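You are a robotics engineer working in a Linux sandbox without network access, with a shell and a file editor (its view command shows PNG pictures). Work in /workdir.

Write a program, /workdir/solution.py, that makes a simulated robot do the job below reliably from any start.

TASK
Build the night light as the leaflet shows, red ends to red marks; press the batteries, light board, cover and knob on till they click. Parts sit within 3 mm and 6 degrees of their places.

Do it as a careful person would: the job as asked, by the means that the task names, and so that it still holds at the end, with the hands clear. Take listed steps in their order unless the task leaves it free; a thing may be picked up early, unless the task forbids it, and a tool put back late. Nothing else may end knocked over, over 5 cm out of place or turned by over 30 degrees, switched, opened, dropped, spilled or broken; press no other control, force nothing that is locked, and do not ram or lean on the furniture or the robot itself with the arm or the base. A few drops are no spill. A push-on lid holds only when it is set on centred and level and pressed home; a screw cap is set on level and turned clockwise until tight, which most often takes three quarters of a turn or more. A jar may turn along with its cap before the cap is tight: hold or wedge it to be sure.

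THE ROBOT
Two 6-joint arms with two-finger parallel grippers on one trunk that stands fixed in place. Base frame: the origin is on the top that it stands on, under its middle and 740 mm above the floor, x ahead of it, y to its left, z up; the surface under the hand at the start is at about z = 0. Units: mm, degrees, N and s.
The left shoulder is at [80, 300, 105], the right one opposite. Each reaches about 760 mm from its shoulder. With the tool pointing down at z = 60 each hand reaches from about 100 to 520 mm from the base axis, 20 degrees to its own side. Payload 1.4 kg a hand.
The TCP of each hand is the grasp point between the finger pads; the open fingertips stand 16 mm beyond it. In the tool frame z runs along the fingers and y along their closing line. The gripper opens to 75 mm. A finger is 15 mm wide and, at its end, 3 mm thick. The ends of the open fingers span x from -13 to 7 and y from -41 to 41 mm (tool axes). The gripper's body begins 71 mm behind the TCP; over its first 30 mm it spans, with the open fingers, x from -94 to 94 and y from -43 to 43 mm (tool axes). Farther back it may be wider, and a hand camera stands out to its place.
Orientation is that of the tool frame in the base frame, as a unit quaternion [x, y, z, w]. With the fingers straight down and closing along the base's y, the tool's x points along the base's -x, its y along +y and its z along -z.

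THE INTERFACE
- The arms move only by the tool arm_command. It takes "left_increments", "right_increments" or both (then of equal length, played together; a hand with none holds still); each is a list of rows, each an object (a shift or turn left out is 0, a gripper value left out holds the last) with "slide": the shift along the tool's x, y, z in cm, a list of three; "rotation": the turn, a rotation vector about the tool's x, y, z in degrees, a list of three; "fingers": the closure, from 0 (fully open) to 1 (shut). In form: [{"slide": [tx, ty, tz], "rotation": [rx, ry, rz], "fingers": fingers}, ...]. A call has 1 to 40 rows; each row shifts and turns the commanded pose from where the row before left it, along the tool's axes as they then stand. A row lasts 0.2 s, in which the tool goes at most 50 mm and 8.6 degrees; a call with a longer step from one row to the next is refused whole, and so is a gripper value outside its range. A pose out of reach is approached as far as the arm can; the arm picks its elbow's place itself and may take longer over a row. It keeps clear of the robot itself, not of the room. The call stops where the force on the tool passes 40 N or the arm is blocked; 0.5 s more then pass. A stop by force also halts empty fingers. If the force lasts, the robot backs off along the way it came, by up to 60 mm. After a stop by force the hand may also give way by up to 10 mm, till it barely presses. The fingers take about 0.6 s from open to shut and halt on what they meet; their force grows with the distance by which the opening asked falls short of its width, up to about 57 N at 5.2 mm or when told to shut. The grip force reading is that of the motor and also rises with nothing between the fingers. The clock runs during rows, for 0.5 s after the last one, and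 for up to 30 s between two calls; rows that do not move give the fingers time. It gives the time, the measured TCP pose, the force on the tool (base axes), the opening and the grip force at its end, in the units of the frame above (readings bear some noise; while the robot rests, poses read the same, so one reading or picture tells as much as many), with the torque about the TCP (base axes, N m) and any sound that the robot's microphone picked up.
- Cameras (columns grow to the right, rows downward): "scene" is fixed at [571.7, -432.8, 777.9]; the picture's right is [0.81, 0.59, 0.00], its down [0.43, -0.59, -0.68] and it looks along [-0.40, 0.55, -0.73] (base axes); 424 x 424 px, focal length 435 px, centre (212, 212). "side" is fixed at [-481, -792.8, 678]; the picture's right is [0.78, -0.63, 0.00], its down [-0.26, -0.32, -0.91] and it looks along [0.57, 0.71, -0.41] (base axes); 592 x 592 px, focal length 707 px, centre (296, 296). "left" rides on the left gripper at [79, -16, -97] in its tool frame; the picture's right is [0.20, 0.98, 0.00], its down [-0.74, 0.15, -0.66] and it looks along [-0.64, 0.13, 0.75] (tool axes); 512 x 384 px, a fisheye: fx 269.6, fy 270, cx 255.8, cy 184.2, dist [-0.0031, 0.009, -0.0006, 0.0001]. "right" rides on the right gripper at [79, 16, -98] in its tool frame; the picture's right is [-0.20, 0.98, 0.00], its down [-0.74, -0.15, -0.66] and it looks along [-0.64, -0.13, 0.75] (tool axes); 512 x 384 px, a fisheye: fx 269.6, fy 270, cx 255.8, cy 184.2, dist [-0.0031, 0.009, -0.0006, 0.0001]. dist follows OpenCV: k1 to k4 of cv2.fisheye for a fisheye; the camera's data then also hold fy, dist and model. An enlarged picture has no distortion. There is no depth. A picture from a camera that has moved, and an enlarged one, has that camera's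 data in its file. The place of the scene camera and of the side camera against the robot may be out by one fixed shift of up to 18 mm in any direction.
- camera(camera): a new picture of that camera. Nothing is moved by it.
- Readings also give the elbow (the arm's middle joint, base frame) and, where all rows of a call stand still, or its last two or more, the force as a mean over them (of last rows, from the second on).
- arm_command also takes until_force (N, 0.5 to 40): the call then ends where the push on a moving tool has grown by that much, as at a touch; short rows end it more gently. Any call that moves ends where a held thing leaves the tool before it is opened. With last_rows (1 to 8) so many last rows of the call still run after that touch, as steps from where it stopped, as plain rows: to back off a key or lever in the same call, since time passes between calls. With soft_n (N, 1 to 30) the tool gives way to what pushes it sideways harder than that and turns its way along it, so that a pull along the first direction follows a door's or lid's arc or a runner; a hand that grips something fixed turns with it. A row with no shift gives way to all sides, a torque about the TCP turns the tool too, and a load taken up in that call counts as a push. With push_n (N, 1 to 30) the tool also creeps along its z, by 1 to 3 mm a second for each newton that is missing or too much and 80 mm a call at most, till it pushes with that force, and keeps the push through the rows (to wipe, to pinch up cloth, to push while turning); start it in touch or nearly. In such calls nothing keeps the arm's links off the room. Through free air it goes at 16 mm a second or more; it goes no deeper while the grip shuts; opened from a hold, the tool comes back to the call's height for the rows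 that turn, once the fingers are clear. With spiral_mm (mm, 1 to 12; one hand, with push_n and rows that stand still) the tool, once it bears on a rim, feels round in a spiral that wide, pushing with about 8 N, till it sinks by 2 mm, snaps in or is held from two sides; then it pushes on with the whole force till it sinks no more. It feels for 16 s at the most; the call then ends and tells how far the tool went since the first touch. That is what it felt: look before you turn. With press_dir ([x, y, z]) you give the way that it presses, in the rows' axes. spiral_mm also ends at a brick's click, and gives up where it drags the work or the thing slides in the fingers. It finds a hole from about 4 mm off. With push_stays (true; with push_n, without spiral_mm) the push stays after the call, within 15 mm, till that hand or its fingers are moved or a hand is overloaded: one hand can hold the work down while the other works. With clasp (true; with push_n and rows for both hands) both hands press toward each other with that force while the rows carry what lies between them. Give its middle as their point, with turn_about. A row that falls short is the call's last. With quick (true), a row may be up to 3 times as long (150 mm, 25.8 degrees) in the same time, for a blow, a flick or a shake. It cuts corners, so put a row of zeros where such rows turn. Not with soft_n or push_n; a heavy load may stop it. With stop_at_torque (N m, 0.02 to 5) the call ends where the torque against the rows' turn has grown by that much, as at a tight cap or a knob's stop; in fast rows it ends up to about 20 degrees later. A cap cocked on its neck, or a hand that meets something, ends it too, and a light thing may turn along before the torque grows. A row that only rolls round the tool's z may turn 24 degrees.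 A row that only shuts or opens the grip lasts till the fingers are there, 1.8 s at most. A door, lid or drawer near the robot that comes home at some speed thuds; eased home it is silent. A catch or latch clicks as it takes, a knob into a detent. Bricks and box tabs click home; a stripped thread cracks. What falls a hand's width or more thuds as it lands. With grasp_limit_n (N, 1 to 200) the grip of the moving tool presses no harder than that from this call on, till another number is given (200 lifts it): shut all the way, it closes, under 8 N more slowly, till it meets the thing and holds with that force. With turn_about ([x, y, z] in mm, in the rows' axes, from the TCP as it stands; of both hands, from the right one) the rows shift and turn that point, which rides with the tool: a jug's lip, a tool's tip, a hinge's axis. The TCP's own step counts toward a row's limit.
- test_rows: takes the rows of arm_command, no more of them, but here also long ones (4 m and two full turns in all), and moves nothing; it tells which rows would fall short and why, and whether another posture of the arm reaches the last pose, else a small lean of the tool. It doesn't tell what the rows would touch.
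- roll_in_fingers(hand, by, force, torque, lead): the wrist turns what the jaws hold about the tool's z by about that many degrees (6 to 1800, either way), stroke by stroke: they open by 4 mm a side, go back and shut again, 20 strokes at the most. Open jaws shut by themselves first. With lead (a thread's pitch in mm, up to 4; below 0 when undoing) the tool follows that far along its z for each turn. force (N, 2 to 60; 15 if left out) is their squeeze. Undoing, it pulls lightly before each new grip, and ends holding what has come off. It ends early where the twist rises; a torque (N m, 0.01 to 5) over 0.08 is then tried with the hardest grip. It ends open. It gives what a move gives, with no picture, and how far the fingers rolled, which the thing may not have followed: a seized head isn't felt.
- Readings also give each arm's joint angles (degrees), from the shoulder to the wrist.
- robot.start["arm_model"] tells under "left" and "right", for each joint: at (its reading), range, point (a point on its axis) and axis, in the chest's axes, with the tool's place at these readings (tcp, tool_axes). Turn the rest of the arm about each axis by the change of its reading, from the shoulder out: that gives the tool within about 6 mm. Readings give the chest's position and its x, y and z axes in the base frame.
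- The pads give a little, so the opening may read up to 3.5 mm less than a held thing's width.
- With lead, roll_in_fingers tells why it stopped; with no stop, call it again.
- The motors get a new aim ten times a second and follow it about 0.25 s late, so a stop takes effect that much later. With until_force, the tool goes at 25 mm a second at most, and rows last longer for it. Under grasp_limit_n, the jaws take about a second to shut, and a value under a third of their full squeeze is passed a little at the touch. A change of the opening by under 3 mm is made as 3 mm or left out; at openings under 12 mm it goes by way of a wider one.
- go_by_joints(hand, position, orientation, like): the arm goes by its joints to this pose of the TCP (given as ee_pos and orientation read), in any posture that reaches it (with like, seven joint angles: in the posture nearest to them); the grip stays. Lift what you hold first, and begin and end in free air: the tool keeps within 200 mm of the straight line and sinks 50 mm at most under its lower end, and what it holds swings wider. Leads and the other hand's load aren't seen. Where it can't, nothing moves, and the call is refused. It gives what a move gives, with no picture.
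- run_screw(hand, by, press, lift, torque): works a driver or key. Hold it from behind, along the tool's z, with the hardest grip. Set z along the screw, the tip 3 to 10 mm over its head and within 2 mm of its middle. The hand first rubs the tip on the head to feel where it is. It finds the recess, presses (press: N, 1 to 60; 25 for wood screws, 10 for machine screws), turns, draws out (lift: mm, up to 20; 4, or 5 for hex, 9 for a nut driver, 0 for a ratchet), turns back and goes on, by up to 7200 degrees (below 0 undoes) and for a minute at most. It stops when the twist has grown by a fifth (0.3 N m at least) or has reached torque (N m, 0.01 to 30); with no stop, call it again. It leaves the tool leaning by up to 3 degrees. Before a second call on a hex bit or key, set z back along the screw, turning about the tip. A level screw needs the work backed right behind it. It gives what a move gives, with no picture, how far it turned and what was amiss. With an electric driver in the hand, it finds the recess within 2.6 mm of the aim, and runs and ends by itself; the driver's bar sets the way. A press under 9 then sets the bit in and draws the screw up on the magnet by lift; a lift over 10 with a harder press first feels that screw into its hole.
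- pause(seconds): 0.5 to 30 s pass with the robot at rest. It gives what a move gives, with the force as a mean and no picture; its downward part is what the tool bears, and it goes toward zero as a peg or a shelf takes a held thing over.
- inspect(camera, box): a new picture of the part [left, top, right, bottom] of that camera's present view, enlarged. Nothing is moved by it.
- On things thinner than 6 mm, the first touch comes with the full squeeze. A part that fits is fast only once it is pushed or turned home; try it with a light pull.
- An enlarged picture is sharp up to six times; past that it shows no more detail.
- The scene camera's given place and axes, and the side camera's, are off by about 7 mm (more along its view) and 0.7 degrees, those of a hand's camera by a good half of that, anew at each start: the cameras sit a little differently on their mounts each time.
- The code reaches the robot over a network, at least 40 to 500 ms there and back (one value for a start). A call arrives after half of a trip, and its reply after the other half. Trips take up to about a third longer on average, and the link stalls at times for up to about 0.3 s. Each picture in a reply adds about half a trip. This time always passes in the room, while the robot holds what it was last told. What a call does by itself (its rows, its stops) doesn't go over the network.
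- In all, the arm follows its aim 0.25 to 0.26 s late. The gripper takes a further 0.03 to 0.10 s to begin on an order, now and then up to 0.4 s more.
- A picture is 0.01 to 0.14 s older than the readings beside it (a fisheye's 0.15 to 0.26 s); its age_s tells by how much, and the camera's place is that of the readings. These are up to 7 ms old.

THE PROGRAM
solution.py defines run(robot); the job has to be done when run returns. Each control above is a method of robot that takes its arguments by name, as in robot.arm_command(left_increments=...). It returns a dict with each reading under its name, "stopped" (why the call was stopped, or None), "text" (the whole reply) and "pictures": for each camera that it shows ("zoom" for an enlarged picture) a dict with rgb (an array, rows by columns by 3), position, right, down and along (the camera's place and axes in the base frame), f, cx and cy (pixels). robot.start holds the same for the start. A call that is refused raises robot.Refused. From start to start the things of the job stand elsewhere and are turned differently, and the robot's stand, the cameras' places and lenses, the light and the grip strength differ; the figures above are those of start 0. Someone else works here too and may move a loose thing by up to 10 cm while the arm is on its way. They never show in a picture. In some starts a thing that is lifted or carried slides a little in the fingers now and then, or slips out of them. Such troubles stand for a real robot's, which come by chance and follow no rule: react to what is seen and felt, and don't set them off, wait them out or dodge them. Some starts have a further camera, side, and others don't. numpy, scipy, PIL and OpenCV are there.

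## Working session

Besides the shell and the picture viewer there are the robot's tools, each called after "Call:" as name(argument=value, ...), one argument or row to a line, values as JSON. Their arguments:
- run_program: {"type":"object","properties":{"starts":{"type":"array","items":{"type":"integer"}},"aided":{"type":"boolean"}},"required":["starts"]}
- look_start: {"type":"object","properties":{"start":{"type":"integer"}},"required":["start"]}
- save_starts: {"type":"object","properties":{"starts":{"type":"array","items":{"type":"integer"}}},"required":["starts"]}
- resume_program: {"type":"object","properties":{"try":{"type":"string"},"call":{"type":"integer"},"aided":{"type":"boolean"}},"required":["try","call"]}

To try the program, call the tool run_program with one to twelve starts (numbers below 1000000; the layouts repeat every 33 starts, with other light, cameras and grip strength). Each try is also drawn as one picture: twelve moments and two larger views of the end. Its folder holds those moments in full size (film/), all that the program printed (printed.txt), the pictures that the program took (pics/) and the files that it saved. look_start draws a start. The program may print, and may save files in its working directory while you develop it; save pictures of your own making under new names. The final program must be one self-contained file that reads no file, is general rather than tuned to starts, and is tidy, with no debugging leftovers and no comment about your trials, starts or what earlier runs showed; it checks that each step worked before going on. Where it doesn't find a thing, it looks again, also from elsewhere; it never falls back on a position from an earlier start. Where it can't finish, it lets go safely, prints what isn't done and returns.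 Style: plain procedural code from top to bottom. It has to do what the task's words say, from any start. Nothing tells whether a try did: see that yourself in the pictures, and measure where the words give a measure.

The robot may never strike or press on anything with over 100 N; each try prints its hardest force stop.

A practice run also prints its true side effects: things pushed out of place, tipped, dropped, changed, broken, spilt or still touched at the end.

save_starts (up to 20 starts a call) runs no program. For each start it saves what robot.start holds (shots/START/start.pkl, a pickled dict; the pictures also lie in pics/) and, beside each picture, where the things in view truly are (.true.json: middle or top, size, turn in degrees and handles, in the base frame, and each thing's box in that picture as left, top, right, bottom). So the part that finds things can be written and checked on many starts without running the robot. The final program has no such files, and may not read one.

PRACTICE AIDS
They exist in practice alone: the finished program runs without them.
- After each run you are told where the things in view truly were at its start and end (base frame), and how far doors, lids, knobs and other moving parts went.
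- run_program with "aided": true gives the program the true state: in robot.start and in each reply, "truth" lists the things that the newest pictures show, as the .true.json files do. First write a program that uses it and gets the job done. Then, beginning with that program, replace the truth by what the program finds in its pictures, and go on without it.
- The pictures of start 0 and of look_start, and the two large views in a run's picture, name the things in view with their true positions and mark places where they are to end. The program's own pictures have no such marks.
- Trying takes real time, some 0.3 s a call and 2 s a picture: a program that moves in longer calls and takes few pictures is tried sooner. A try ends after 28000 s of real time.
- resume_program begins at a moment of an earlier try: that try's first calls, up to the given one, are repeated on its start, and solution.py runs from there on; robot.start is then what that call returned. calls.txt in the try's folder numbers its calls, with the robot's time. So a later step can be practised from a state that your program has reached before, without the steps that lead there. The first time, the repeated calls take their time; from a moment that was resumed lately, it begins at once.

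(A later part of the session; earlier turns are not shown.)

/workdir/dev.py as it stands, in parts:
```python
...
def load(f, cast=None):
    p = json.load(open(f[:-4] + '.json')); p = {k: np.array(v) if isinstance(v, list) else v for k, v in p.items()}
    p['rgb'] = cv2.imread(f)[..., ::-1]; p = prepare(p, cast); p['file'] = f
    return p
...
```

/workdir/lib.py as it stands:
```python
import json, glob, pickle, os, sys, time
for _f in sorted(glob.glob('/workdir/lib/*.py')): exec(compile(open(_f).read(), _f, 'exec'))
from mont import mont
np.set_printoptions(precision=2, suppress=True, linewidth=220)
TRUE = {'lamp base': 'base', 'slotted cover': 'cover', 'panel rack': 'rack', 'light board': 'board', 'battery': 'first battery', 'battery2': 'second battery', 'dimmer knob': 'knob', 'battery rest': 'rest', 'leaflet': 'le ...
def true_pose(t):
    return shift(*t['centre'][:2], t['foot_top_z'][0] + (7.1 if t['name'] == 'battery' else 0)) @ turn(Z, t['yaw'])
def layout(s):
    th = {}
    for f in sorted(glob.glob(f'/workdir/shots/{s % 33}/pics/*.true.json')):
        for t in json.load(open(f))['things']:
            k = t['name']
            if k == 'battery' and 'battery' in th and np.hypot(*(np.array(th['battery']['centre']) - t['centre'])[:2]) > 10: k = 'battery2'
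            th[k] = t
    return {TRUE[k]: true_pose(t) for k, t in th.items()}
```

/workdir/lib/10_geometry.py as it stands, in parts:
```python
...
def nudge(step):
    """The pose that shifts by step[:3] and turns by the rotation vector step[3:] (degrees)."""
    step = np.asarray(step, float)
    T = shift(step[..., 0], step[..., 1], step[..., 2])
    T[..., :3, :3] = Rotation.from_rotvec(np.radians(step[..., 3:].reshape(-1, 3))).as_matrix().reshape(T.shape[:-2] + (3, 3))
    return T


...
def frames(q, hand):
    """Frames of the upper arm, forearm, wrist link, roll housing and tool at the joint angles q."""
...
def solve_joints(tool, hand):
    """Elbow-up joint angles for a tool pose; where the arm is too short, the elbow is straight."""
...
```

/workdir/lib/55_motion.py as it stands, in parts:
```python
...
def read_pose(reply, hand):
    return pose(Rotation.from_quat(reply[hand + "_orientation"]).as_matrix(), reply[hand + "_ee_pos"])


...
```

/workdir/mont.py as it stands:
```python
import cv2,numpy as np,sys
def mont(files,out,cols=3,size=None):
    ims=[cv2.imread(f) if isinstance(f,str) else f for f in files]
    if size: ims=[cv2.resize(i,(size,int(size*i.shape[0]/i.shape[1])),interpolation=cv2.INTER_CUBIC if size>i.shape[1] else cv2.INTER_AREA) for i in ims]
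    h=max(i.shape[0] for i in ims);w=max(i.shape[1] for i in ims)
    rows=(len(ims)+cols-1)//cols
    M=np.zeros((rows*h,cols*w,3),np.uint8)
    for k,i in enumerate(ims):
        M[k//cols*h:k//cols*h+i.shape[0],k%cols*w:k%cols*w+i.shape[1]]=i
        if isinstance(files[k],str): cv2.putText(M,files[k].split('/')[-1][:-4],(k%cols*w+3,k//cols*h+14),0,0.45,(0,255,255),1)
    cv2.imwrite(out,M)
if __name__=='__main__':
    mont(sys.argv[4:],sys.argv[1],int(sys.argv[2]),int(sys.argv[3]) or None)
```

View /workdir/v/a.png

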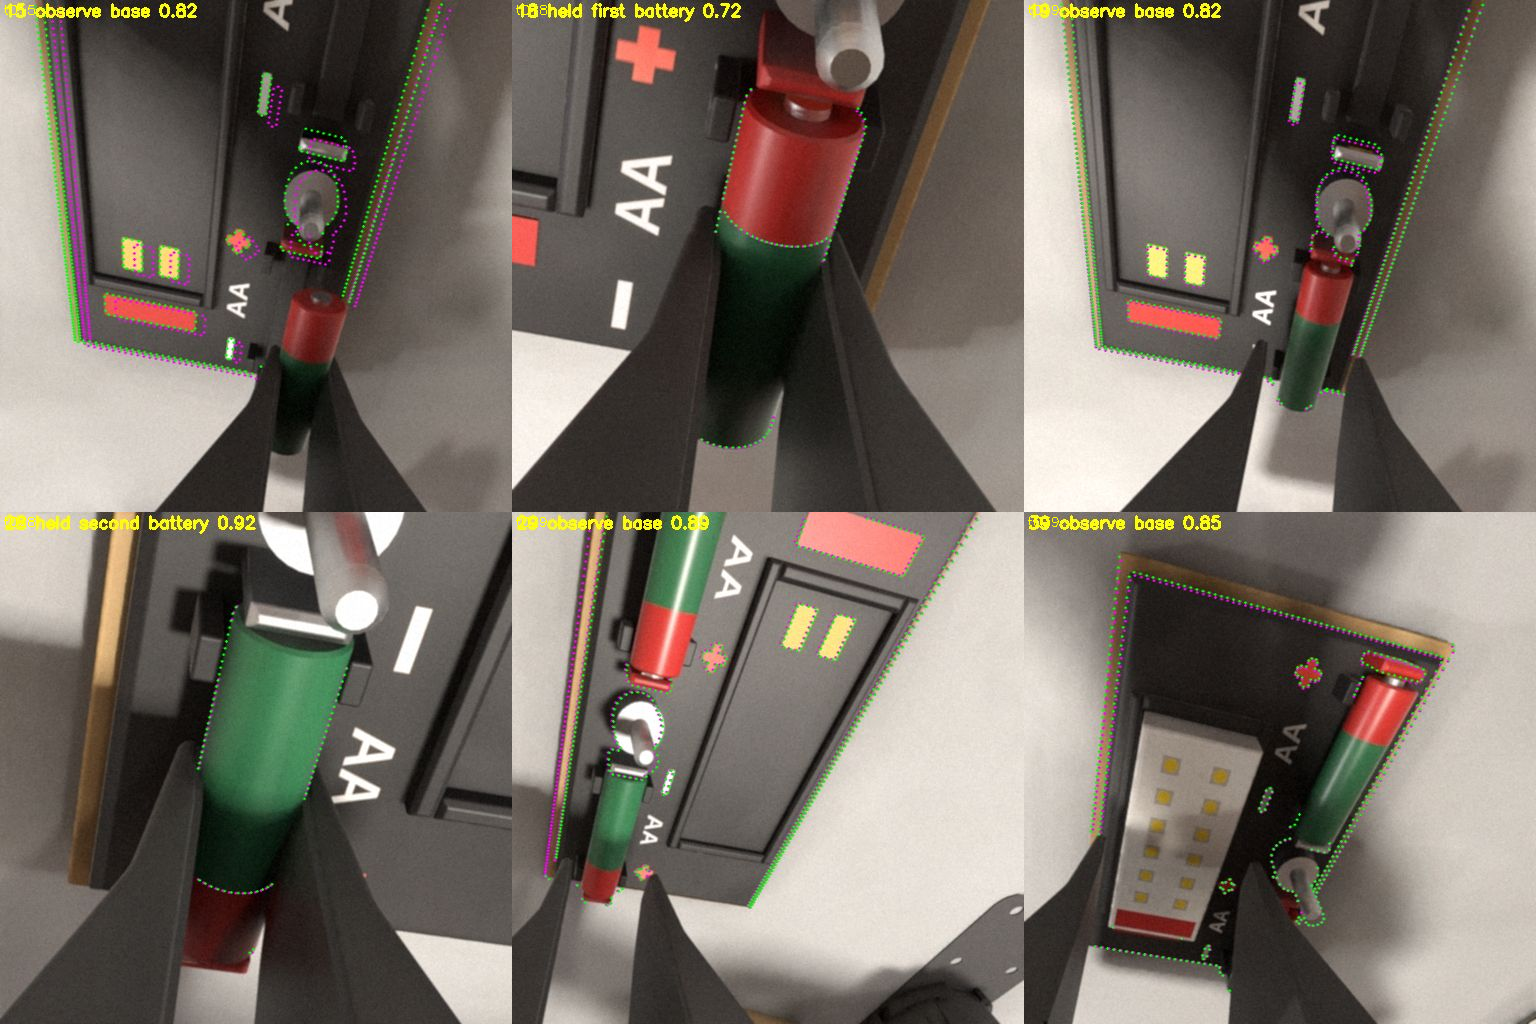

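```bash
cd /workdir; cat > lag.py <<'EOF'
from lib import *
def series(path,hand):
    L=pickle.load(open(path+'/log.pkl','rb'))['log']
    aim=read_pose(L[0][2],hand); out=[]
    for n,(name,kw,r,_) in enumerate(L):
        if name!='arm_command' or hand+'_increments' not in kw: continue
        qs=[solve_joints(aim,hand)]
        for row in kw[hand+'_increments']:
            aim=aim@nudge(np.r_[np.array(row['slide'])*10,row['rotation']]); qs.append(solve_joints(aim,hand))
        rd=read_pose(r,hand)
        out.append((n,np.array(qs),solve_joints(rd,hand),np.array(r[hand+'_force']),r['stopped'],kw))
        if r['stopped']: aim=rd
    return out
if __name__=='__main__':
    S=series(sys.argv[1],sys.argv[2]); prev=None
    for n,qs,q,F,st,kw in S:
        if prev is not None and int(sys.argv[3])<=n<=int(sys.argv[4]): print('%3d %2d'%(n,len(qs)-1),'q',q[1:4].round(),'dcmd',(qs[-1]-qs[0]).round(1),'dq',(q-prev).round(1),'lag',(qs[-1]-q).round(2),F)
        prev=q
EOF
python3 lag.py runs/009_start7 left 20 145 | sed 's/  */ /g'
```

```text
 21 8 q [ 11. 102. 55.] dcmd [-18.5 23. -11.9 -20. 1.4 -32.5] dq [-18.2 22.1 -10.7 -19.8 1.5 -32.5] lag [-0.25 0.64 -0.75 0.07 0.11 -0.17] [-0.4 -1. 0.3]
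 23 14 q [-20. 116. 73.] dcmd [-39.4 -31.2 15.2 18.4 -6.3 -10.1] dq [-39.4 -30.4 14.1 18.4 -6. -10.3] lag [-0.31 -0.2 0.38 0.08 -0.22 0.04] [0.4 0.9 0. ]
 25 30 q [24. 90. 63.] dcmd [ 18.1 44.7 -26.9 -11.3 -14.8 169.3] dq [ 17.8 44. -26.4 -10.8 -14.8 169.1] lag [ 0.03 0.41 -0.18 -0.38 -0.21 0.32] [-0.5 -0.4 0.2]
 27 1 q [25. 89. 62.] dcmd [ 0.2 0.6 -0.3 0.2 -0.7 -0.4] dq [ 0. 0.7 -0.1 -0.2 -0.7 -0.3] lag [ 0.15 0.32 -0.34 -0.01 -0.17 0.23] [-1.1 -0.5 -0.3]
 29 7 q [27. 95. 55.] dcmd [-0. 2.3 5.6 -7.8 -0.3 -0.1] dq [ 0.2 2.1 5.3 -7.7 0. 0.2] lag [-0.08 0.53 0.01 -0.11 -0.46 -0.07] [ 0.7 -0.5 0.7]
 30 1 q [28. 95. 55.] dcmd [-0.1 0.4 0. -0.1 -0.3 -0. ] dq [-0.1 0.6 -0.1 0.2 -0.4 -0.1] lag [ 0.02 0.35 0.16 -0.36 -0.38 0.03] [-1.4 -0.7 2.7]
 31 1 q [28. 95. 55.] dcmd [ 0. -0. 0.1 -0.2 -0. 0.1] dq [-0. 0. -0. 0.1 0.1 0.1] lag [ 0.11 0.31 0.3 -0.64 -0.5 0.02] [-4.2 -2.6 1.1]
 32 1 q [28. 94. 55.] dcmd [ 0.1 -0. 0.1 -0.3 -0.1 0. ] dq [ 0.2 0.1 -0.1 -0.1 -0.1 0.1] lag [ 0. 0.17 0.52 -0.8 -0.53 -0.05] [-0.6 -0.7 2.2]
 33 3 q [28. 95. 55.] dcmd [ 0. -0. 0. -0. 0. 0.] dq [-0. -0.2 0.2 -0.2 -0. -0. ] lag [ 0.02 0.34 0.32 -0.61 -0.52 -0.04] [-0.9 -1.5 1.1]
 34 7 q [26. 89. 62.] dcmd [-0.1 -2.3 -5.6 7.9 -0. -0.1] dq [-0.1 -1.1 -5.6 7.4 0. -0.1] lag [-0.04 -0.83 0.32 -0.08 -0.53 -0.09] [ 1.2 -0.5 -0.5]
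 36 34 q [ 15. 101. 63.] dcmd [-71.5 -10.9 11.3 1. 4.4 -15.1] dq [-71.2 -11.8 11.5 0.8 3.7 -14.9] lag [-0.35 0.05 0.1 0.14 0.14 -0.25] [-0.5 0.4 -0.1]
 39 1 q [ 14. 101. 63.] dcmd [-0.1 -1. 0.7 0. 0.1 -0.3] dq [ 0.1 -0.5 0.4 0. 0.3 -0.4] lag [-0.48 -0.47 0.45 0.15 -0.05 -0.2 ] [ 2.3 -2.5 1.1]
 41 1 q [ 14. 101. 63.] dcmd [ 0.1 -0.1 0. -0.1 -0. 0. ] dq [-0.1 0.1 0. 0.2 -0.1 0.1] lag [-0.23 -0.71 0.46 -0.12 0.02 -0.23] [ 0.5 -0.3 -0.3]
 43 1 q [ 14. 101. 63.] dcmd [-0. -0. 0. 0. -0.1 0. ] dq [0. 0. 0. 0. 0. 0.] lag [-0.23 -0.76 0.48 -0.11 -0.03 -0.19] [ 0.4 -0.5 0.6]
 44 6 q [ 15. 105. 58.] dcmd [-0.1 1.1 3.8 -4.9 0. -0.1] dq [-0. 0.2 3.9 -4.6 0. -0.2] lag [-0.26 0.12 0.31 -0.36 -0.03 -0.04] [ 0.3 -0.9 0.2]
 45 1 q [ 15. 105. 59.] dcmd [-0.3 -0.3 -0.2 0.2 0.1 -0.1] dq [-0.2 0.1 -0.1 0.1 -0. -0.2] lag [-0.38 -0.29 0.26 -0.26 0.04 0.04] [-0.5 1.4 -1.5]
 46 1 q [ 15. 105. 59.] dcmd [-0.2 -0.4 -0.1 0.1 0.1 0. ] dq [-0.3 -0.1 -0. 0.1 -0. 0.2] lag [-0.26 -0.6 0.2 -0.23 0.1 -0.13] [-0.6 1.1 -0.2]
 47 1 q [ 14. 105. 59.] dcmd [ 0. -0.3 -0.1 0.1 0.1 -0.1] dq [ 0. -0.5 -0. -0.1 0.2 -0. ] lag [-0.24 -0.43 0.14 -0.1 -0.08 -0.22] [ 1.4 0.2 -1.9]
 48 1 q [ 14. 105. 59.] dcmd [ 0. 0. -0.1 0.1 -0.1 -0.1] dq [ 0. 0.1 -0.1 -0.1 -0.1 -0.1] lag [-0.22 -0.52 0.13 0.06 -0.06 -0.18] [ 1. -1. -0.2]
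 49 2 q [ 14. 105. 58.] dcmd [-0. 0.1 0.3 -0.4 0. -0. ] dq [-0.1 -0.2 0.2 -0.3 0. 0.1] lag [-0.14 -0.24 0.23 -0.08 -0.06 -0.25] [ 3.6 -2.4 0.8]
 50 2 q [ 14. 105. 58.] dcmd [-0. 0.1 0.3 -0.4 0. -0. ] dq [ 0.1 0.1 0.1 -0. -0. -0.1] lag [-0.23 -0.26 0.42 -0.48 -0.06 -0.18] [-0.2 -0.5 -1.6]
 51 2 q [ 14. 105. 58.] dcmd [-0. 0.1 0.3 -0.4 0. -0. ] dq [ 0.1 0. 0.1 -0.5 0.1 0.1] lag [-0.31 -0.14 0.59 -0.44 -0.18 -0.25] [-0.3 -0.1 -0.3]
 52 2 q [ 14. 105. 57.] dcmd [-0. 0.1 0.3 -0.4 0. -0. ] dq [-0.1 0. 0.2 -0.3 -0.1 -0.1] lag [-0.26 -0.03 0.7 -0.55 -0.07 -0.2 ] [-0.7 0.8 -0.2]
 53 2 q [ 14. 106. 57.] dcmd [-0. 0.1 0.3 -0.4 0. -0. ] dq [-0.1 0.1 0.4 -0.3 0.1 0.1] lag [-0.19 -0.02 0.6 -0.67 -0.18 -0.29] [-3.4 2.3 -1. ]
 54 2 q [ 14. 106. 57.] dcmd [-0. 0.1 0.3 -0.4 0. -0. ] dq [ 0.1 0.1 0.2 -0.4 -0.1 -0.1] lag [-0.26 0.01 0.73 -0.72 -0.06 -0.2 ] [-0.3 0. 0.7]
 55 2 q [ 15. 106. 56.] dcmd [-0. 0.1 0.3 -0.4 0. -0. ] dq [ 0.1 0.1 0.1 -0.2 0.1 0.1] lag [-0.32 0.08 0.88 -0.95 -0.18 -0.26] [ 0.2 -0.4 2.1]
 56 2 q [ 14. 106. 56.] dcmd [-0. 0.1 0.3 -0.4 0. -0. ] dq [-0. -0.1 0.2 -0.3 -0.1 -0.2] lag [-0.28 0.27 1. -1.13 -0.06 -0.06] [-0.3 0.4 3.3]
 57 2 q [ 14. 106. 56.] dcmd [-0. 0.1 0.3 -0.4 0. -0. ] dq [-0. 0. 0.1 -0.1 0. 0.1] lag [-0.25 0.4 1.21 -1.48 -0.06 -0.19] [0.8 0.2 3. ]
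 58 2 q [ 15. 106. 56.] dcmd [-0. 0.1 0.3 -0.4 0. -0. ] dq [ 0.1 0.1 0.1 -0.2 -0. -0.1] lag [-0.3 0.49 1.39 -1.75 -0.06 -0.09] [ 0.1 -2.1 7.1]
 59 2 q [ 15. 107. 56.] dcmd [-0. 0.1 0.3 -0.4 0. -0. ] dq [ 0. 0.1 0.1 -0.1 0. 0. ] lag [-0.32 0.59 1.61 -2.06 -0.06 -0.1 ] [ 0.8 -0.8 6.4]
 60 2 q [ 15. 107. 56.] dcmd [-0. 0.1 0.3 -0.4 0. -0. ] dq [-0.1 0. 0. -0. -0. 0.1] lag [-0.22 0.72 1.89 -2.48 -0.06 -0.16] [ 0.9 -1.1 7.7]
 61 2 q [ 14. 107. 56.] dcmd [-0. 0.2 0.3 -0.4 0. -0. ] dq [ 0.1 -0.1 0.3 -0.3 0.1 -0.1] lag [-0.29 0.98 1.92 -2.65 -0.17 -0.07] [ 1.3 -0.4 7.2]
 62 2 q [ 15. 107. 55.] dcmd [-0. 0.2 0.3 -0.4 0. -0. ] dq [ 0. 0. 0. -0.1 0. 0. ] lag [-0.35 1.12 2.16 -3.03 -0.18 -0.12] [ 0.4 -1.2 11.1]
 64 3 q [ 15. 108. 54.] dcmd [ 0. 0. -0. 0. -0. 0.] dq [-0.1 0.2 1.6 -1.7 -0.1 -0.1] lag [-0.28 0.96 0.54 -1.36 -0.06 -0.06] [-1.5 1.5 3.9]
 65 6 q [ 13. 103. 61.] dcmd [ 0.1 -2.8 -6. 8.9 -0.1 0.1] dq [ 0.2 -1.4 -5.5 7.4 0. 0.2] lag [-0.45 -0.48 -0.04 0.18 -0.19 -0.24] [-0.7 0.2 -0.8]
 67 33 q [ 15. 104. 56.] dcmd [108.5 2.5 1.2 -5.1 -4.3 26.9] dq [107.6 2. 0.5 -4.8 -4.5 26.3] lag [ 0.5 0.06 0.68 -0.12 0.01 0.31] [-0.2 -0.1 0.6]
 69 1 q [ 15. 104. 56.] dcmd [ 0.5 0.4 -0. -0.3 0.3 0.4] dq [ 0.3 0.1 0.3 -0.1 0.2 0.2] lag [ 0.62 0.39 0.36 -0.3 0.16 0.48] [ 0.3 -0.6 0.9]
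 71 1 q [ 15. 104. 56.] dcmd [-0.1 0. -0. 0. 0.1 -0.1] dq [ 0. 0. -0. 0. -0.1 -0.1] lag [ 0.46 0.4 0.34 -0.31 0.32 0.47] [ 0.8 -0.1 0.3]
 73 1 q [ 15. 104. 56.] dcmd [ 0. 0. -0. 0. -0.1 -0. ] dq [ 0.1 -0.1 0.1 -0. 0. 0.1] lag [ 0.42 0.46 0.2 -0.22 0.26 0.39] [-1.1 -0.8 0.1]
 74 7 q [ 17. 108. 50.] dcmd [ 0.1 2.9 5.4 -8.3 0. 0.1] dq [ 0.1 2.1 4.4 -6.5 0. 0. ] lag [ 0.4 1.27 1.12 -1.95 0.25 0.48] [1.2 0.7 7.5]
 75 1 q [ 17. 108. 50.] dcmd [ 0.4 0.3 -0.5 0.7 0.3 0.3] dq [ 0.2 -0. -0. 0.1 0.3 0.3] lag [ 0.61 1.56 0.67 -1.32 0.27 0.5 ] [ 1.6 -1.5 5.8]
 76 1 q [ 18. 108. 50.] dcmd [ 0.3 0.3 -0.5 0.6 0.1 0.1] dq [ 0.3 0.4 -0.6 0.6 0.4 0. ] lag [ 0.58 1.46 0.79 -1.31 -0.06 0.55] [ 0.4 -3.3 5.6]
 77 1 q [ 18. 108. 51.] dcmd [ 0.1 0. -0. 0.2 -0.2 0.1] dq [ 0. 0.1 -0.2 0.2 -0.1 0.1] lag [ 0.62 1.37 0.93 -1.35 -0.2 0.47] [ 0.8 -2.5 5.3]
 78 1 q [ 18. 108. 51.] dcmd [ 0. -0.1 0.1 0. -0.2 -0. ] dq [-0. 0. -0. 0. 0. 0.1] lag [ 0.66 1.29 1.04 -1.32 -0.36 0.33] [ 1.6 -2.9 5.6]
 79 3 q [ 18. 108. 50.] dcmd [0. 0. 0. 0. 0. 0.] dq [ 0.2 0. -0. -0.6 0. -0.1] lag [ 0.47 1.28 1.05 -0.7 -0.36 0.48] [ 1.9 -1.9 5.5]
 80 7 q [ 17. 103. 57.] dcmd [-0.1 -2.7 -5.6 8.3 0. -0.1] dq [ 0.1 -0.9 -4.5 7.5 -0. 0. ] lag [ 0.29 -0.51 -0.09 0.12 -0.33 0.33] [-0.2 -0.5 -2.1]
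 82 40 q [ -8. 124. 59.] dcmd [ -79.9 -24.7 21.9 1.4 1.1 -178. ] dq [ -79.2 -24.8 21.4 1.2 0.5 -177.3] lag [-0.35 -0.41 0.45 0.3 0.22 -0.42] [0.9 0.2 0.2]
 83 2 q [ -8. 124. 59.] dcmd [-0.2 -0. 0.1 0. 0.1 -0.4] dq [-0.1 0. 0. 0.1 0.1 -0.6] lag [-0.49 -0.46 0.47 0.19 0.17 -0.26] [ 2.1 -0.4 -0.5]
 86 1 q [ -5. 122. 62.] dcmd [-0.1 3. -2.9 2.8 -0. 0.4] dq [ 0. 2.7 -2.6 2.9 -0. 0.2] lag [-0.58 -0.19 0.17 0.08 0.17 -0.14] [-3.6 0.3 -1.6]
 88 1 q [ -5. 122. 62.] dcmd [ 0.1 -0.1 0. -0.1 -0.1 0.1] dq [ 0.1 0.1 -0.1 -0.1 0.1 0.1] lag [-0.55 -0.36 0.33 0.13 0.04 -0.17] [-3.4 -0.4 -1.8]
 90 1 q [ -5. 122. 62.] dcmd [ 0.1 -0.1 0. -0. 0. -0. ] dq [-0.3 0. 0. 0.1 -0.1 -0. ] lag [-0.2 -0.46 0.33 0.02 0.1 -0.15] [-1.1 0.5 -0.5]
 91 6 q [ -4. 125. 57.] dcmd [-0.1 1.4 4. -5.3 0. -0.1] dq [-0.1 1.1 3.5 -4.7 -0. -0.2] lag [-0.21 -0.17 0.79 -0.57 0.15 -0.08] [0.4 1.1 0.5]
 92 1 q [ -4. 125. 57.] dcmd [-0.6 -0.2 -0.6 0.6 -0.5 -0.4] dq [-0.5 0.1 -0.1 0.1 -0.3 -0.3] lag [-0.27 -0.4 0.31 -0.14 -0.07 -0.12] [-0.2 0.5 -0.1]
 93 1 q [ -4. 125. 57.] dcmd [-0.2 -0.2 -0.5 0.5 -0.3 -0.1] dq [-0.1 -0.2 -0.2 0.2 -0.1 -0.1] lag [-0.4 -0.43 0.01 0.15 -0.23 -0.17] [ 0.7 0.9 -0.3]
 94 1 q [ -4. 124. 58.] dcmd [-0.2 -0.1 -0.4 0.3 -0.2 -0.1] dq [ 0.1 0.1 -0.5 0.5 0.1 -0. ] lag [-0.6 -0.57 0.17 -0.01 -0.54 -0.22] [-1.2 0. -1.6]
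 95 2 q [ -4. 124. 58.] dcmd [-0. 0.1 0.4 -0.5 0. -0. ] dq [-0.2 -0. -0. -0.2 -0.2 -0.1] lag [-0.41 -0.4 0.53 -0.28 -0.29 -0.11] [ 0.7 0.2 -0.2]
 96 2 q [ -4. 125. 57.] dcmd [-0. 0.1 0.3 -0.5 0. -0. ] dq [ 0. 0.1 0.2 -0.3 0. 0. ] lag [-0.42 -0.36 0.71 -0.5 -0.29 -0.12] [0.8 0.8 0.8]
 97 2 q [ -4. 125. 57.] dcmd [-0. 0.1 0.3 -0.5 0. -0. ] dq [-0.1 -0. 0.2 -0.2 -0.1 -0.1] lag [-0.35 -0.2 0.89 -0.78 -0.19 -0.06] [0.3 0.1 0.7]
 98 2 q [ -4. 125. 57.] dcmd [-0. 0.1 0.3 -0.5 0. -0. ] dq [-0. 0.2 0.3 -0.4 -0. -0. ] lag [-0.34 -0.21 0.94 -0.83 -0.19 -0.05] [0.4 0.6 0.2]
 99 2 q [ -3. 125. 56.] dcmd [-0. 0.2 0.3 -0.5 0. -0. ] dq [ 0. 0.2 0.2 -0.5 0. 0. ] lag [-0.36 -0.28 1.03 -0.85 -0.19 -0.07] [-0.2 0.9 0.1]
100 2 q [ -3. 126. 56.] dcmd [-0. 0.2 0.3 -0.5 0. -0. ] dq [ 0.1 0.2 0.3 -0.5 0.2 0.1] lag [-0.47 -0.28 1.09 -0.85 -0.35 -0.17] [ 0.5 -0.2 1. ]
101 2 q [ -3. 126. 55.] dcmd [-0. 0.2 0.3 -0.5 0. -0. ] dq [-0.1 0.1 0.4 -0.4 0. -0.1] lag [-0.4 -0.23 0.98 -0.95 -0.39 -0.1 ] [ 0.8 -0.1 1.4]
102 2 q [ -3. 126. 55.] dcmd [-0. 0.2 0.3 -0.5 0. -0. ] dq [ 0. 0. 0.1 -0.1 0. 0. ] lag [-0.42 -0.07 1.22 -1.35 -0.39 -0.12] [0.4 0.1 3.3]
103 2 q [ -3. 126. 55.] dcmd [-0. 0.2 0.3 -0.5 0. -0. ] dq [-0.1 -0.1 0.1 -0. -0. -0.1] lag [-0.35 0.16 1.44 -1.8 -0.39 -0.05] [-0.6 0.7 3. ]
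104 2 q [ -3. 126. 55.] dcmd [-0. 0.2 0.3 -0.5 0. -0. ] dq [ 0. 0.1 0.2 -0.3 0. 0. ] lag [-0.35 0.24 1.57 -2.01 -0.39 -0.05] [-0.2 1.6 5.9]
105 2 q [ -3. 127. 55.] dcmd [-0. 0.2 0.3 -0.5 0. -0. ] dq [ 0.1 -0. 0.1 -0.2 -0.1 0.1] lag [-0.48 0.43 1.74 -2.31 -0.29 -0.18] [-0.2 -0.5 9.3]
106 2 q [ -3. 127. 54.] dcmd [-0. 0.2 0.3 -0.5 0. -0. ] dq [-0. 0. 0.6 -0.8 0.2 0.2] lag [-0.47 0.58 1.46 -2.04 -0.51 -0.34] [-0.6 0.5 5.2]
107 2 q [ -3. 127. 54.] dcmd [-0. 0.2 0.3 -0.5 0. -0. ] dq [-0.1 0. 0.2 -0.3 -0.1 -0.1] lag [-0.41 0.74 1.55 -2.23 -0.41 -0.27] [-0.1 0.6 7.2]
108 2 q [ -3. 127. 54.] dcmd [-0. 0.2 0.3 -0.5 0. -0. ] dq [ 0. 0. 0. -0. 0. 0.] lag [-0.44 0.9 1.86 -2.71 -0.41 -0.3 ] [-0.5 2.3 9.4]
110 3 q [ -3. 128. 52.] dcmd [-0. 0. 0. 0. -0. -0.] dq [-0. -0. 1. -1.4 -0. 0. ] lag [-0.39 0.95 0.84 -1.32 -0.38 -0.34] [-1.6 1.5 4.9]
111 6 q [ -5. 122. 61.] dcmd [-0. -3.6 -7.2 10.4 -0. 0.1] dq [ 0. -1.9 -6.7 9. 0. -0.1] lag [-0.41 -0.78 0.36 0.05 -0.45 -0.19] [-0.8 0.5 0.2]
113 33 q [35. 77. 65.] dcmd [ 42.5 40.4 -44.2 2.6 0.3 211.5] dq [ 41.9 39.8 -44.7 3.3 -0.2 210.8] lag [ 0.18 -0.17 0.95 -0.62 0.02 0.5 ] [-0.9 -1.4 0.4]
115 1 q [35. 77. 65.] dcmd [ 0.3 -0.2 -0.2 0.2 -0.3 0.1] dq [ 0.4 0. -0.2 0.2 -0.1 0.5] lag [ 0.06 -0.43 0.98 -0.59 -0.2 0.1 ] [-2.6 -2.1 -0.9]
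117 1 q [35. 76. 65.] dcmd [-0.1 0.1 -0.1 0.2 -0.1 -0. ] dq [ 0. 0. -0.2 0.1 -0.1 0.1] lag [-0.03 -0.37 1.13 -0.56 -0.21 -0.06] [-0.1 -0.4 0.7]
119 1 q [35. 77. 65.] dcmd [-0. 0.1 -0.3 0.2 -0. 0. ] dq [-0.2 -0. 0.1 0. -0.2 0. ] lag [ 0.19 -0.27 0.78 -0.35 -0.03 -0.06] [-6. -1.5 -1.9]
120 5 q [36. 81. 59.] dcmd [ 0. 1.4 4.7 -6.1 0. 0. ] dq [ 0.1 1.1 4.3 -5.7 -0.1 -0.1] lag [ 0.14 -0. 1.16 -0.79 0.06 0.05] [3.5 2.4 0.6]
121 1 q [36. 80. 60.] dcmd [ 0.2 -0.1 -0.5 1. 0.3 0.1] dq [ 0.2 0.2 -0.5 0.8 0.1 -0.1] lag [ 0.15 -0.33 1.2 -0.55 0.25 0.22] [3.7 1. 0.1]
122 1 q [36. 81. 60.] dcmd [ 0.1 -0.3 -0.1 0.5 0.2 0.1] dq [-0. -0.2 0.3 -0.1 -0. -0. ] lag [ 0.24 -0.41 0.81 0.02 0.47 0.38] [ 1.8 1.5 -0.6]
123 1 q [36. 80. 61.] dcmd [ 0.1 -0.1 -0.3 0.5 0.2 0.2] dq [ 0.3 0.1 -0.4 0.9 0.4 0.2] lag [ 0.03 -0.64 0.85 -0.37 0.24 0.35] [-1. -0.6 -1.4]
124 1 q [36. 80. 61.] dcmd [-0.1 -0.2 -0.1 -0.1 -0.1 0. ] dq [-0.1 -0.3 -0.1 -0.1 -0.1 0.3] lag [ 0.02 -0.55 0.89 -0.42 0.23 0.06] [-0.6 -1. -1. ]
125 3 q [36. 80. 61.] dcmd [ 0. 0. 0. 0. -0. 0.] dq [-0. -0.1 -0. 0.1 -0. -0.2] lag [ 0.04 -0.49 0.93 -0.53 0.23 0.24] [ 0.2 0.2 -0.9]
126 6 q [35. 75. 67.] dcmd [ 0. -1.2 -5.1 6.2 0. 0. ] dq [ 0. -0.4 -5.2 6. 0. 0. ] lag [ 0. -1.21 1.12 -0.36 0.2 0.21] [-0.4 0.5 -1.3]
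128 40 q [-10. 117. 66.] dcmd [-63.9 -44.7 41.9 -1. -9.2 -48.8] dq [-63.3 -45.4 42.4 -1.3 -8.8 -48.2] lag [-0.59 -0.5 0.64 -0.05 -0.17 -0.46] [ 2.9 -0.8 1.2]
129 19 q [ -2. 118. 60.] dcmd [ -9.7 8.6 0.4 -5.7 11.2 -14.2] dq [ -9.7 8.1 0.7 -5.3 11. -13.8] lag [-0.67 -0.04 0.29 -0.48 0.03 -0.86] [-0.8 1.1 0. ]
132 1 q [ -2. 118. 60.] dcmd [ 0.1 0.1 0.4 -0.7 -0.1 -0.1] dq [-0.1 0.1 0.3 -0.9 -0.1 -0.5] lag [-0.52 -0.01 0.39 -0.3 0.09 -0.52] [ 1.2 -1.3 0.6]
134 1 q [ -2. 118. 60.] dcmd [-0. 0.1 -0.1 0. 0. -0. ] dq [ 0.1 -0. 0.1 -0. 0.1 0.1] lag [-0.61 0.14 0.19 -0.27 -0.01 -0.62] [ 0.8 0.4 -0.6]
136 1 q [ -2. 118. 60.] dcmd [ 0. -0. 0. -0. 0.1 0. ] dq [0. 0. 0. 0. 0. 0.] lag [-0.59 0.13 0.2 -0.27 0.04 -0.61] [ 0.3 0. -0.5]
137 4 q [ -1. 120. 57.] dcmd [-0.1 0.8 2.5 -3.3 0. -0.1] dq [-0. 1. 2. -2.9 -0. -0.2] lag [-0.61 -0.02 0.69 -0.71 0.05 -0.47] [0.2 0. 0.7]
138 1 q [ -0. 120. 56.] dcmd [-0. 0.6 0.1 -0.5 -0. -0.1] dq [-0.1 0.6 0.2 -0.7 -0. -0.1] lag [-0.56 0.03 0.61 -0.54 0.05 -0.51] [-1.2 0.1 0.1]
139 1 q [ -0. 121. 56.] dcmd [ 0. 0.2 -0. -0. -0. -0.1] dq [ 0.1 0. 0.1 -0.1 0. 0.1] lag [-0.59 0.23 0.53 -0.52 0.04 -0.63] [0.4 0. 0.2]
140 1 q [ 0. 121. 56.] dcmd [-0. 0.2 -0.1 0. -0. -0.1] dq [-0. 0.5 0.1 -0.1 -0.1 -0.4] lag [-0.55 -0.05 0.36 -0.38 0.15 -0.36] [-1.3 0.3 0.1]
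141 1 q [ 0. 120. 56.] dcmd [ 0. -0.1 -0.1 0.1 0.1 0.2] dq [ 0.1 0.2 -0.3 0.1 0.1 0.1] lag [-0.67 -0.38 0.51 -0.38 0.1 -0.34] [-1.3 0.5 -0.6]
142 1 q [ 0. 120. 56.] dcmd [-0. 0.1 0.3 -0.5 0. -0. ] dq [-0. 0. 0.1 -0.3 -0. 0. ] lag [-0.63 -0.26 0.77 -0.53 0.11 -0.38] [ 2.2 -2.1 1. ]
143 1 q [ 0. 121. 55.] dcmd [-0. 0.1 0.3 -0.5 0. -0. ] dq [-0.1 -0. 0.3 -0.4 -0. -0. ] lag [-0.54 -0.11 0.82 -0.61 0.11 -0.37] [-0.2 0.5 -0.3]
144 1 q [ 1. 121. 55.] dcmd [-0. 0.1 0.3 -0.5 0. -0. ] dq [-0. 0.2 0.3 -0.6 -0. -0. ] lag [-0.53 -0.14 0.84 -0.48 0.12 -0.36] [ 0.2 -0.3 1.4]
145 1 q [ 1. 121. 54.] dcmd [-0. 0.1 0.3 -0.5 0. -0. ] dq [-0.1 0.2 0.4 -0.5 0. 0. ] lag [-0.42 -0.15 0.74 -0.5 0.12 -0.41] [0.9 0.2 0.6]
```

```bash
cd /workdir; cat > stiff.py <<'EOF'
from lag import *
def jac(q,hand):
    T=frames(q+0.01*np.eye(7,6,-1),hand)[-1]
    v=(T[1:,:3,3]-T[0,:3,3])/np.radians(0.01)/1000
    w=Rotation.from_matrix(T[1:,:3,:3]@T[0,:3,:3].T).as_rotvec()/np.radians(0.01)
    return np.c_[v,w]
if __name__=='__main__':
    path,hand=sys.argv[1:3]
    L=pickle.load(open(path+'/log.pkl','rb'))['log']
    S=series(path,hand); A=[];B=[];Q=[]
    for n,qs,q,F,st,kw in S:
        r=L[n][2]; w=np.r_[r[hand+'_force'],r[hand+'_torque']]
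        A.append(qs[-1]-q); B.append(jac(q,hand)@w); Q.append(q)
    A,B,Q=map(np.array,(A,B,Q))
    for j in range(6):
        M=np.c_[np.radians(A[:,j]),np.ones(len(A))]; c=np.linalg.lstsq(M,-B[:,j],rcond=None)[0]
        print(j+1,'K',c.round(2),'res',(M@c+B[:,j]).std().round(3),'tau sd',B[:,j].std().round(3))
    np.set_printoptions(precision=2)
    for n,a,b in zip([s[0] for s in S],A,B):
        if 54<=n<=65 or 146<=n<=158: print(n,a,-b)
EOF
python3 stiff.py runs/009_start7 left
```

```text
1 K [12.41  0.08] res 0.23 tau sd 0.241
2 K [67.62  0.34] res 0.516 tau sd 0.832
3 K [65.7  -0.49] res 0.632 tau sd 0.92
4 K [ 1.08 -0.04] res 0.364 tau sd 0.365
5 K [6.67 0.02] res 0.107 tau sd 0.111
6 K [3.14 0.  ] res 0.061 tau sd 0.063
54 [-0.26  0.01  0.73 -0.72 -0.06 -0.2 ] [ 0.05  0.17  0.07 -0.09  0.02  0.02]
55 [-0.32  0.08  0.88 -0.95 -0.18 -0.26] [ 0.06  0.58  0.55  0.01  0.04 -0.01]
56 [-0.28  0.27  1.   -1.13 -0.06 -0.06] [-0.07  0.88  0.54 -0.22  0.09  0.04]
57 [-0.25  0.4   1.21 -1.48 -0.06 -0.19] [-0.19  0.83  0.75 -0.01  0.18 -0.04]
58 [-0.3   0.49  1.39 -1.75 -0.06 -0.09] [ 0.49  2.04  1.96  0.14 -0.08  0.  ]
59 [-0.32  0.59  1.61 -2.06 -0.06 -0.1 ] [ 0.05  1.82  1.68  0.06  0.14 -0.04]
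60 [-0.22  0.72  1.89 -2.48 -0.06 -0.16] [ 0.11  2.24  2.09  0.13  0.06 -0.05]
61 [-0.29  0.98  1.92 -2.65 -0.17 -0.07] [-0.17  2.02  1.86  0.03  0.27 -0.04]
62 [-0.35  1.12  2.16 -3.03 -0.18 -0.12] [ 0.22  3.17  2.72 -0.03  0.11 -0.02]
64 [-0.28  0.96  0.54 -1.36 -0.06 -0.06] [-0.05  1.04  0.24 -0.51  0.19  0.03]
65 [-0.45 -0.48 -0.04  0.18 -0.19 -0.24] [ 0.06 -0.22 -0.34 -0.1  -0.07  0.06]
146 [-0.48 -0.09  0.85 -0.67  0.12 -0.32] [-0.05  0.43  0.33 -0.12  0.09 -0.01]
147 [-0.49 -0.03  0.6  -0.58  0.12 -0.33] [-0.17 -0.11 -0.51 -0.38  0.12  0.04]
148 [-0.52 -0.14  0.82 -0.82  0.11 -0.35] [ 0.19  0.31  0.42  0.1  -0.06 -0.04]
149 [-0.5   0.02  1.12 -1.27  0.11 -0.33] [-0.11  0.76  1.13  0.22  0.09  0.  ]
150 [-0.49  0.18  1.37 -1.68  0.12 -0.32] [ 0.    1.1   1.43  0.08  0.12 -0.07]
151 [-0.48  0.37  1.57 -2.07  0.12 -0.31] [ 0.13  1.58  1.93  0.05  0.04 -0.  ]
152 [-0.52  0.55  1.8  -2.48  0.11 -0.35] [ 0.13  1.97  2.5   0.18  0.08 -0.04]
153 [-0.54  0.71  2.11 -2.95  0.11 -0.38] [ 0.14  1.83  2.1  -0.04  0.12 -0.05]
154 [-0.54  1.26  1.99 -3.04  0.12 -0.38] [ 0.05  1.9   1.98 -0.28  0.11 -0.01]
155 [-0.33  1.51  2.16 -3.34  0.14 -0.24] [-0.04  2.44  2.38 -0.43  0.23 -0.02]
157 [-0.52  0.13  2.03 -2.75  0.1  -0.36] [ 0.39  1.91  2.51  0.53  0.05 -0.06]
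158 [-0.62 -0.27 -0.    0.14 -0.01 -0.53] [ 0.14 -0.4  -0.52 -0.08 -0.15  0.  ]
```

```bash
cd /workdir; python3 - <<'EOF'
from stiff import *
L=pickle.load(open('runs/009_start7/log.pkl','rb'))['log']
print(L[64][2]['text']); print([k for k in L[64][2]]); print(L[107][2]['text'][-300:], {k:v for k,v in L[107][2].items() if 'heard' in k or 'sound' in k})
for n in (56,58,60,62,106,108,150,152,155):
    r=L[n][2]; print(n,r['left_joint angles'],r['left_force'],r['left_torque'])
EOF
```

```text
time_s: 107.2
left_ee_pos: [298.9, 107.2, 33.8]
left_orientation: [0.69, 0.723, -0.022, 0.027]
left_force: [-1.5, 1.5, 3.9]
left_mean force: [-1.72, 0.82, 3.89]
left_torque: [0.01, -0.11, -0.02]
left_opening: 25.8
left_gripper_force: 0.0
left_joint angles: [43.2, 14.7, 0.0, 108.4, 53.8, 87.4, -44.0]
left_elbow: [123.0, 240.2, 359.9]
right_ee_pos: [234.9, -299.0, 320.4]
right_orientation: [0.004, 0.917, 0.005, 0.399]
right_force: [-0.4, -0.2, 0.6]
right_mean force: [0.09, 0.17, 0.2]
right_torque: [0.02, -0.02, -0.01]
right_opening: 75.1
right_gripper_force: 0.1
right_joint angles: [-0.4, -34.9, 0.0, 88.1, 79.8, 89.4, 0.3]
right_elbow: [-71.1, -299.1, 321.8]
left joints allow a turn about the tool's z of: [70.0, -170.0]
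chest position: [-0.1, 0.1, 105.0]
chest axes: [[1.0, 0.0, 0.0], [0.0, 1.0, 0.0], [0.0, 0.0, 1.0]]
['stopped', 'text', 'time_s', 'left_ee_pos', 'left_orientation', 'left_force', 'left_mean force', 'left_torque', 'left_opening', 'left_gripper_force', 'left_joint angles', 'left_elbow', 'right_ee_pos', 'right_orientation', 'right_force', 'right_mean force', 'right_torque', 'right_opening', 'right_gripper_force', 'right_joint angles', 'right_elbow', "left joints allow a turn about the tool's z of", 'chest position', 'chest axes', 'truth', 'pictures']
ht_gripper_force: 0.0
right_joint angles: [-0.2, -34.9, 0.0, 88.1, 79.8, 89.4, 0.4]
right_elbow: [-71.0, -300.0, 321.1]
left joints allow a turn about the tool's z of: [240.0, -10.0]
chest position: [-0.1, 0.1, 105.0]
chest axes: [[1.0, 0.0, 0.0001], [0.0, 1.0, 0.0], [-0.0001, 0.0, 1.0]]
heard: snap {'heard': 'snap'}
56 [43.2, 14.5, 0.0, 106.3, 56.2, 87.4, -44.2] [-0.3, 0.4, 3.3] [0.03, 0.03, 0.03]
58 [43.1, 14.5, 0.0, 106.5, 55.9, 87.4, -44.2] [0.1, -2.1, 7.1] [0.07, 0.07, 0.0]
60 [43.3, 14.5, 0.0, 106.6, 55.7, 87.4, -44.1] [0.9, -1.1, 7.7] [-0.02, 0.11, -0.02]
62 [43.2, 14.6, 0.0, 106.9, 55.4, 87.4, -44.1] [0.4, -1.2, 11.1] [0.04, 0.1, -0.01]
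106 [14.4, -3.0, 0.0, 127.1, 54.0, 91.3, 106.7] [-0.6, 0.5, 5.2] [0.01, 0.09, -0.01]
108 [14.4, -3.0, 0.0, 127.4, 53.6, 91.2, 106.7] [-0.5, 2.3, 9.4] [0.01, 0.08, 0.0]
150 [45.0, 1.2, 0.0, 122.5, 52.8, 89.3, -41.9] [1.1, -0.8, 5.2] [0.07, 0.15, -0.02]
152 [45.0, 1.2, 0.0, 122.6, 52.7, 89.3, -41.9] [1.3, -1.8, 9.0] [0.06, 0.21, 0.02]
155 [45.2, 0.8, 0.0, 123.1, 52.0, 89.4, -41.8] [0.1, 0.2, 11.9] [0.07, 0.25, -0.01]
```

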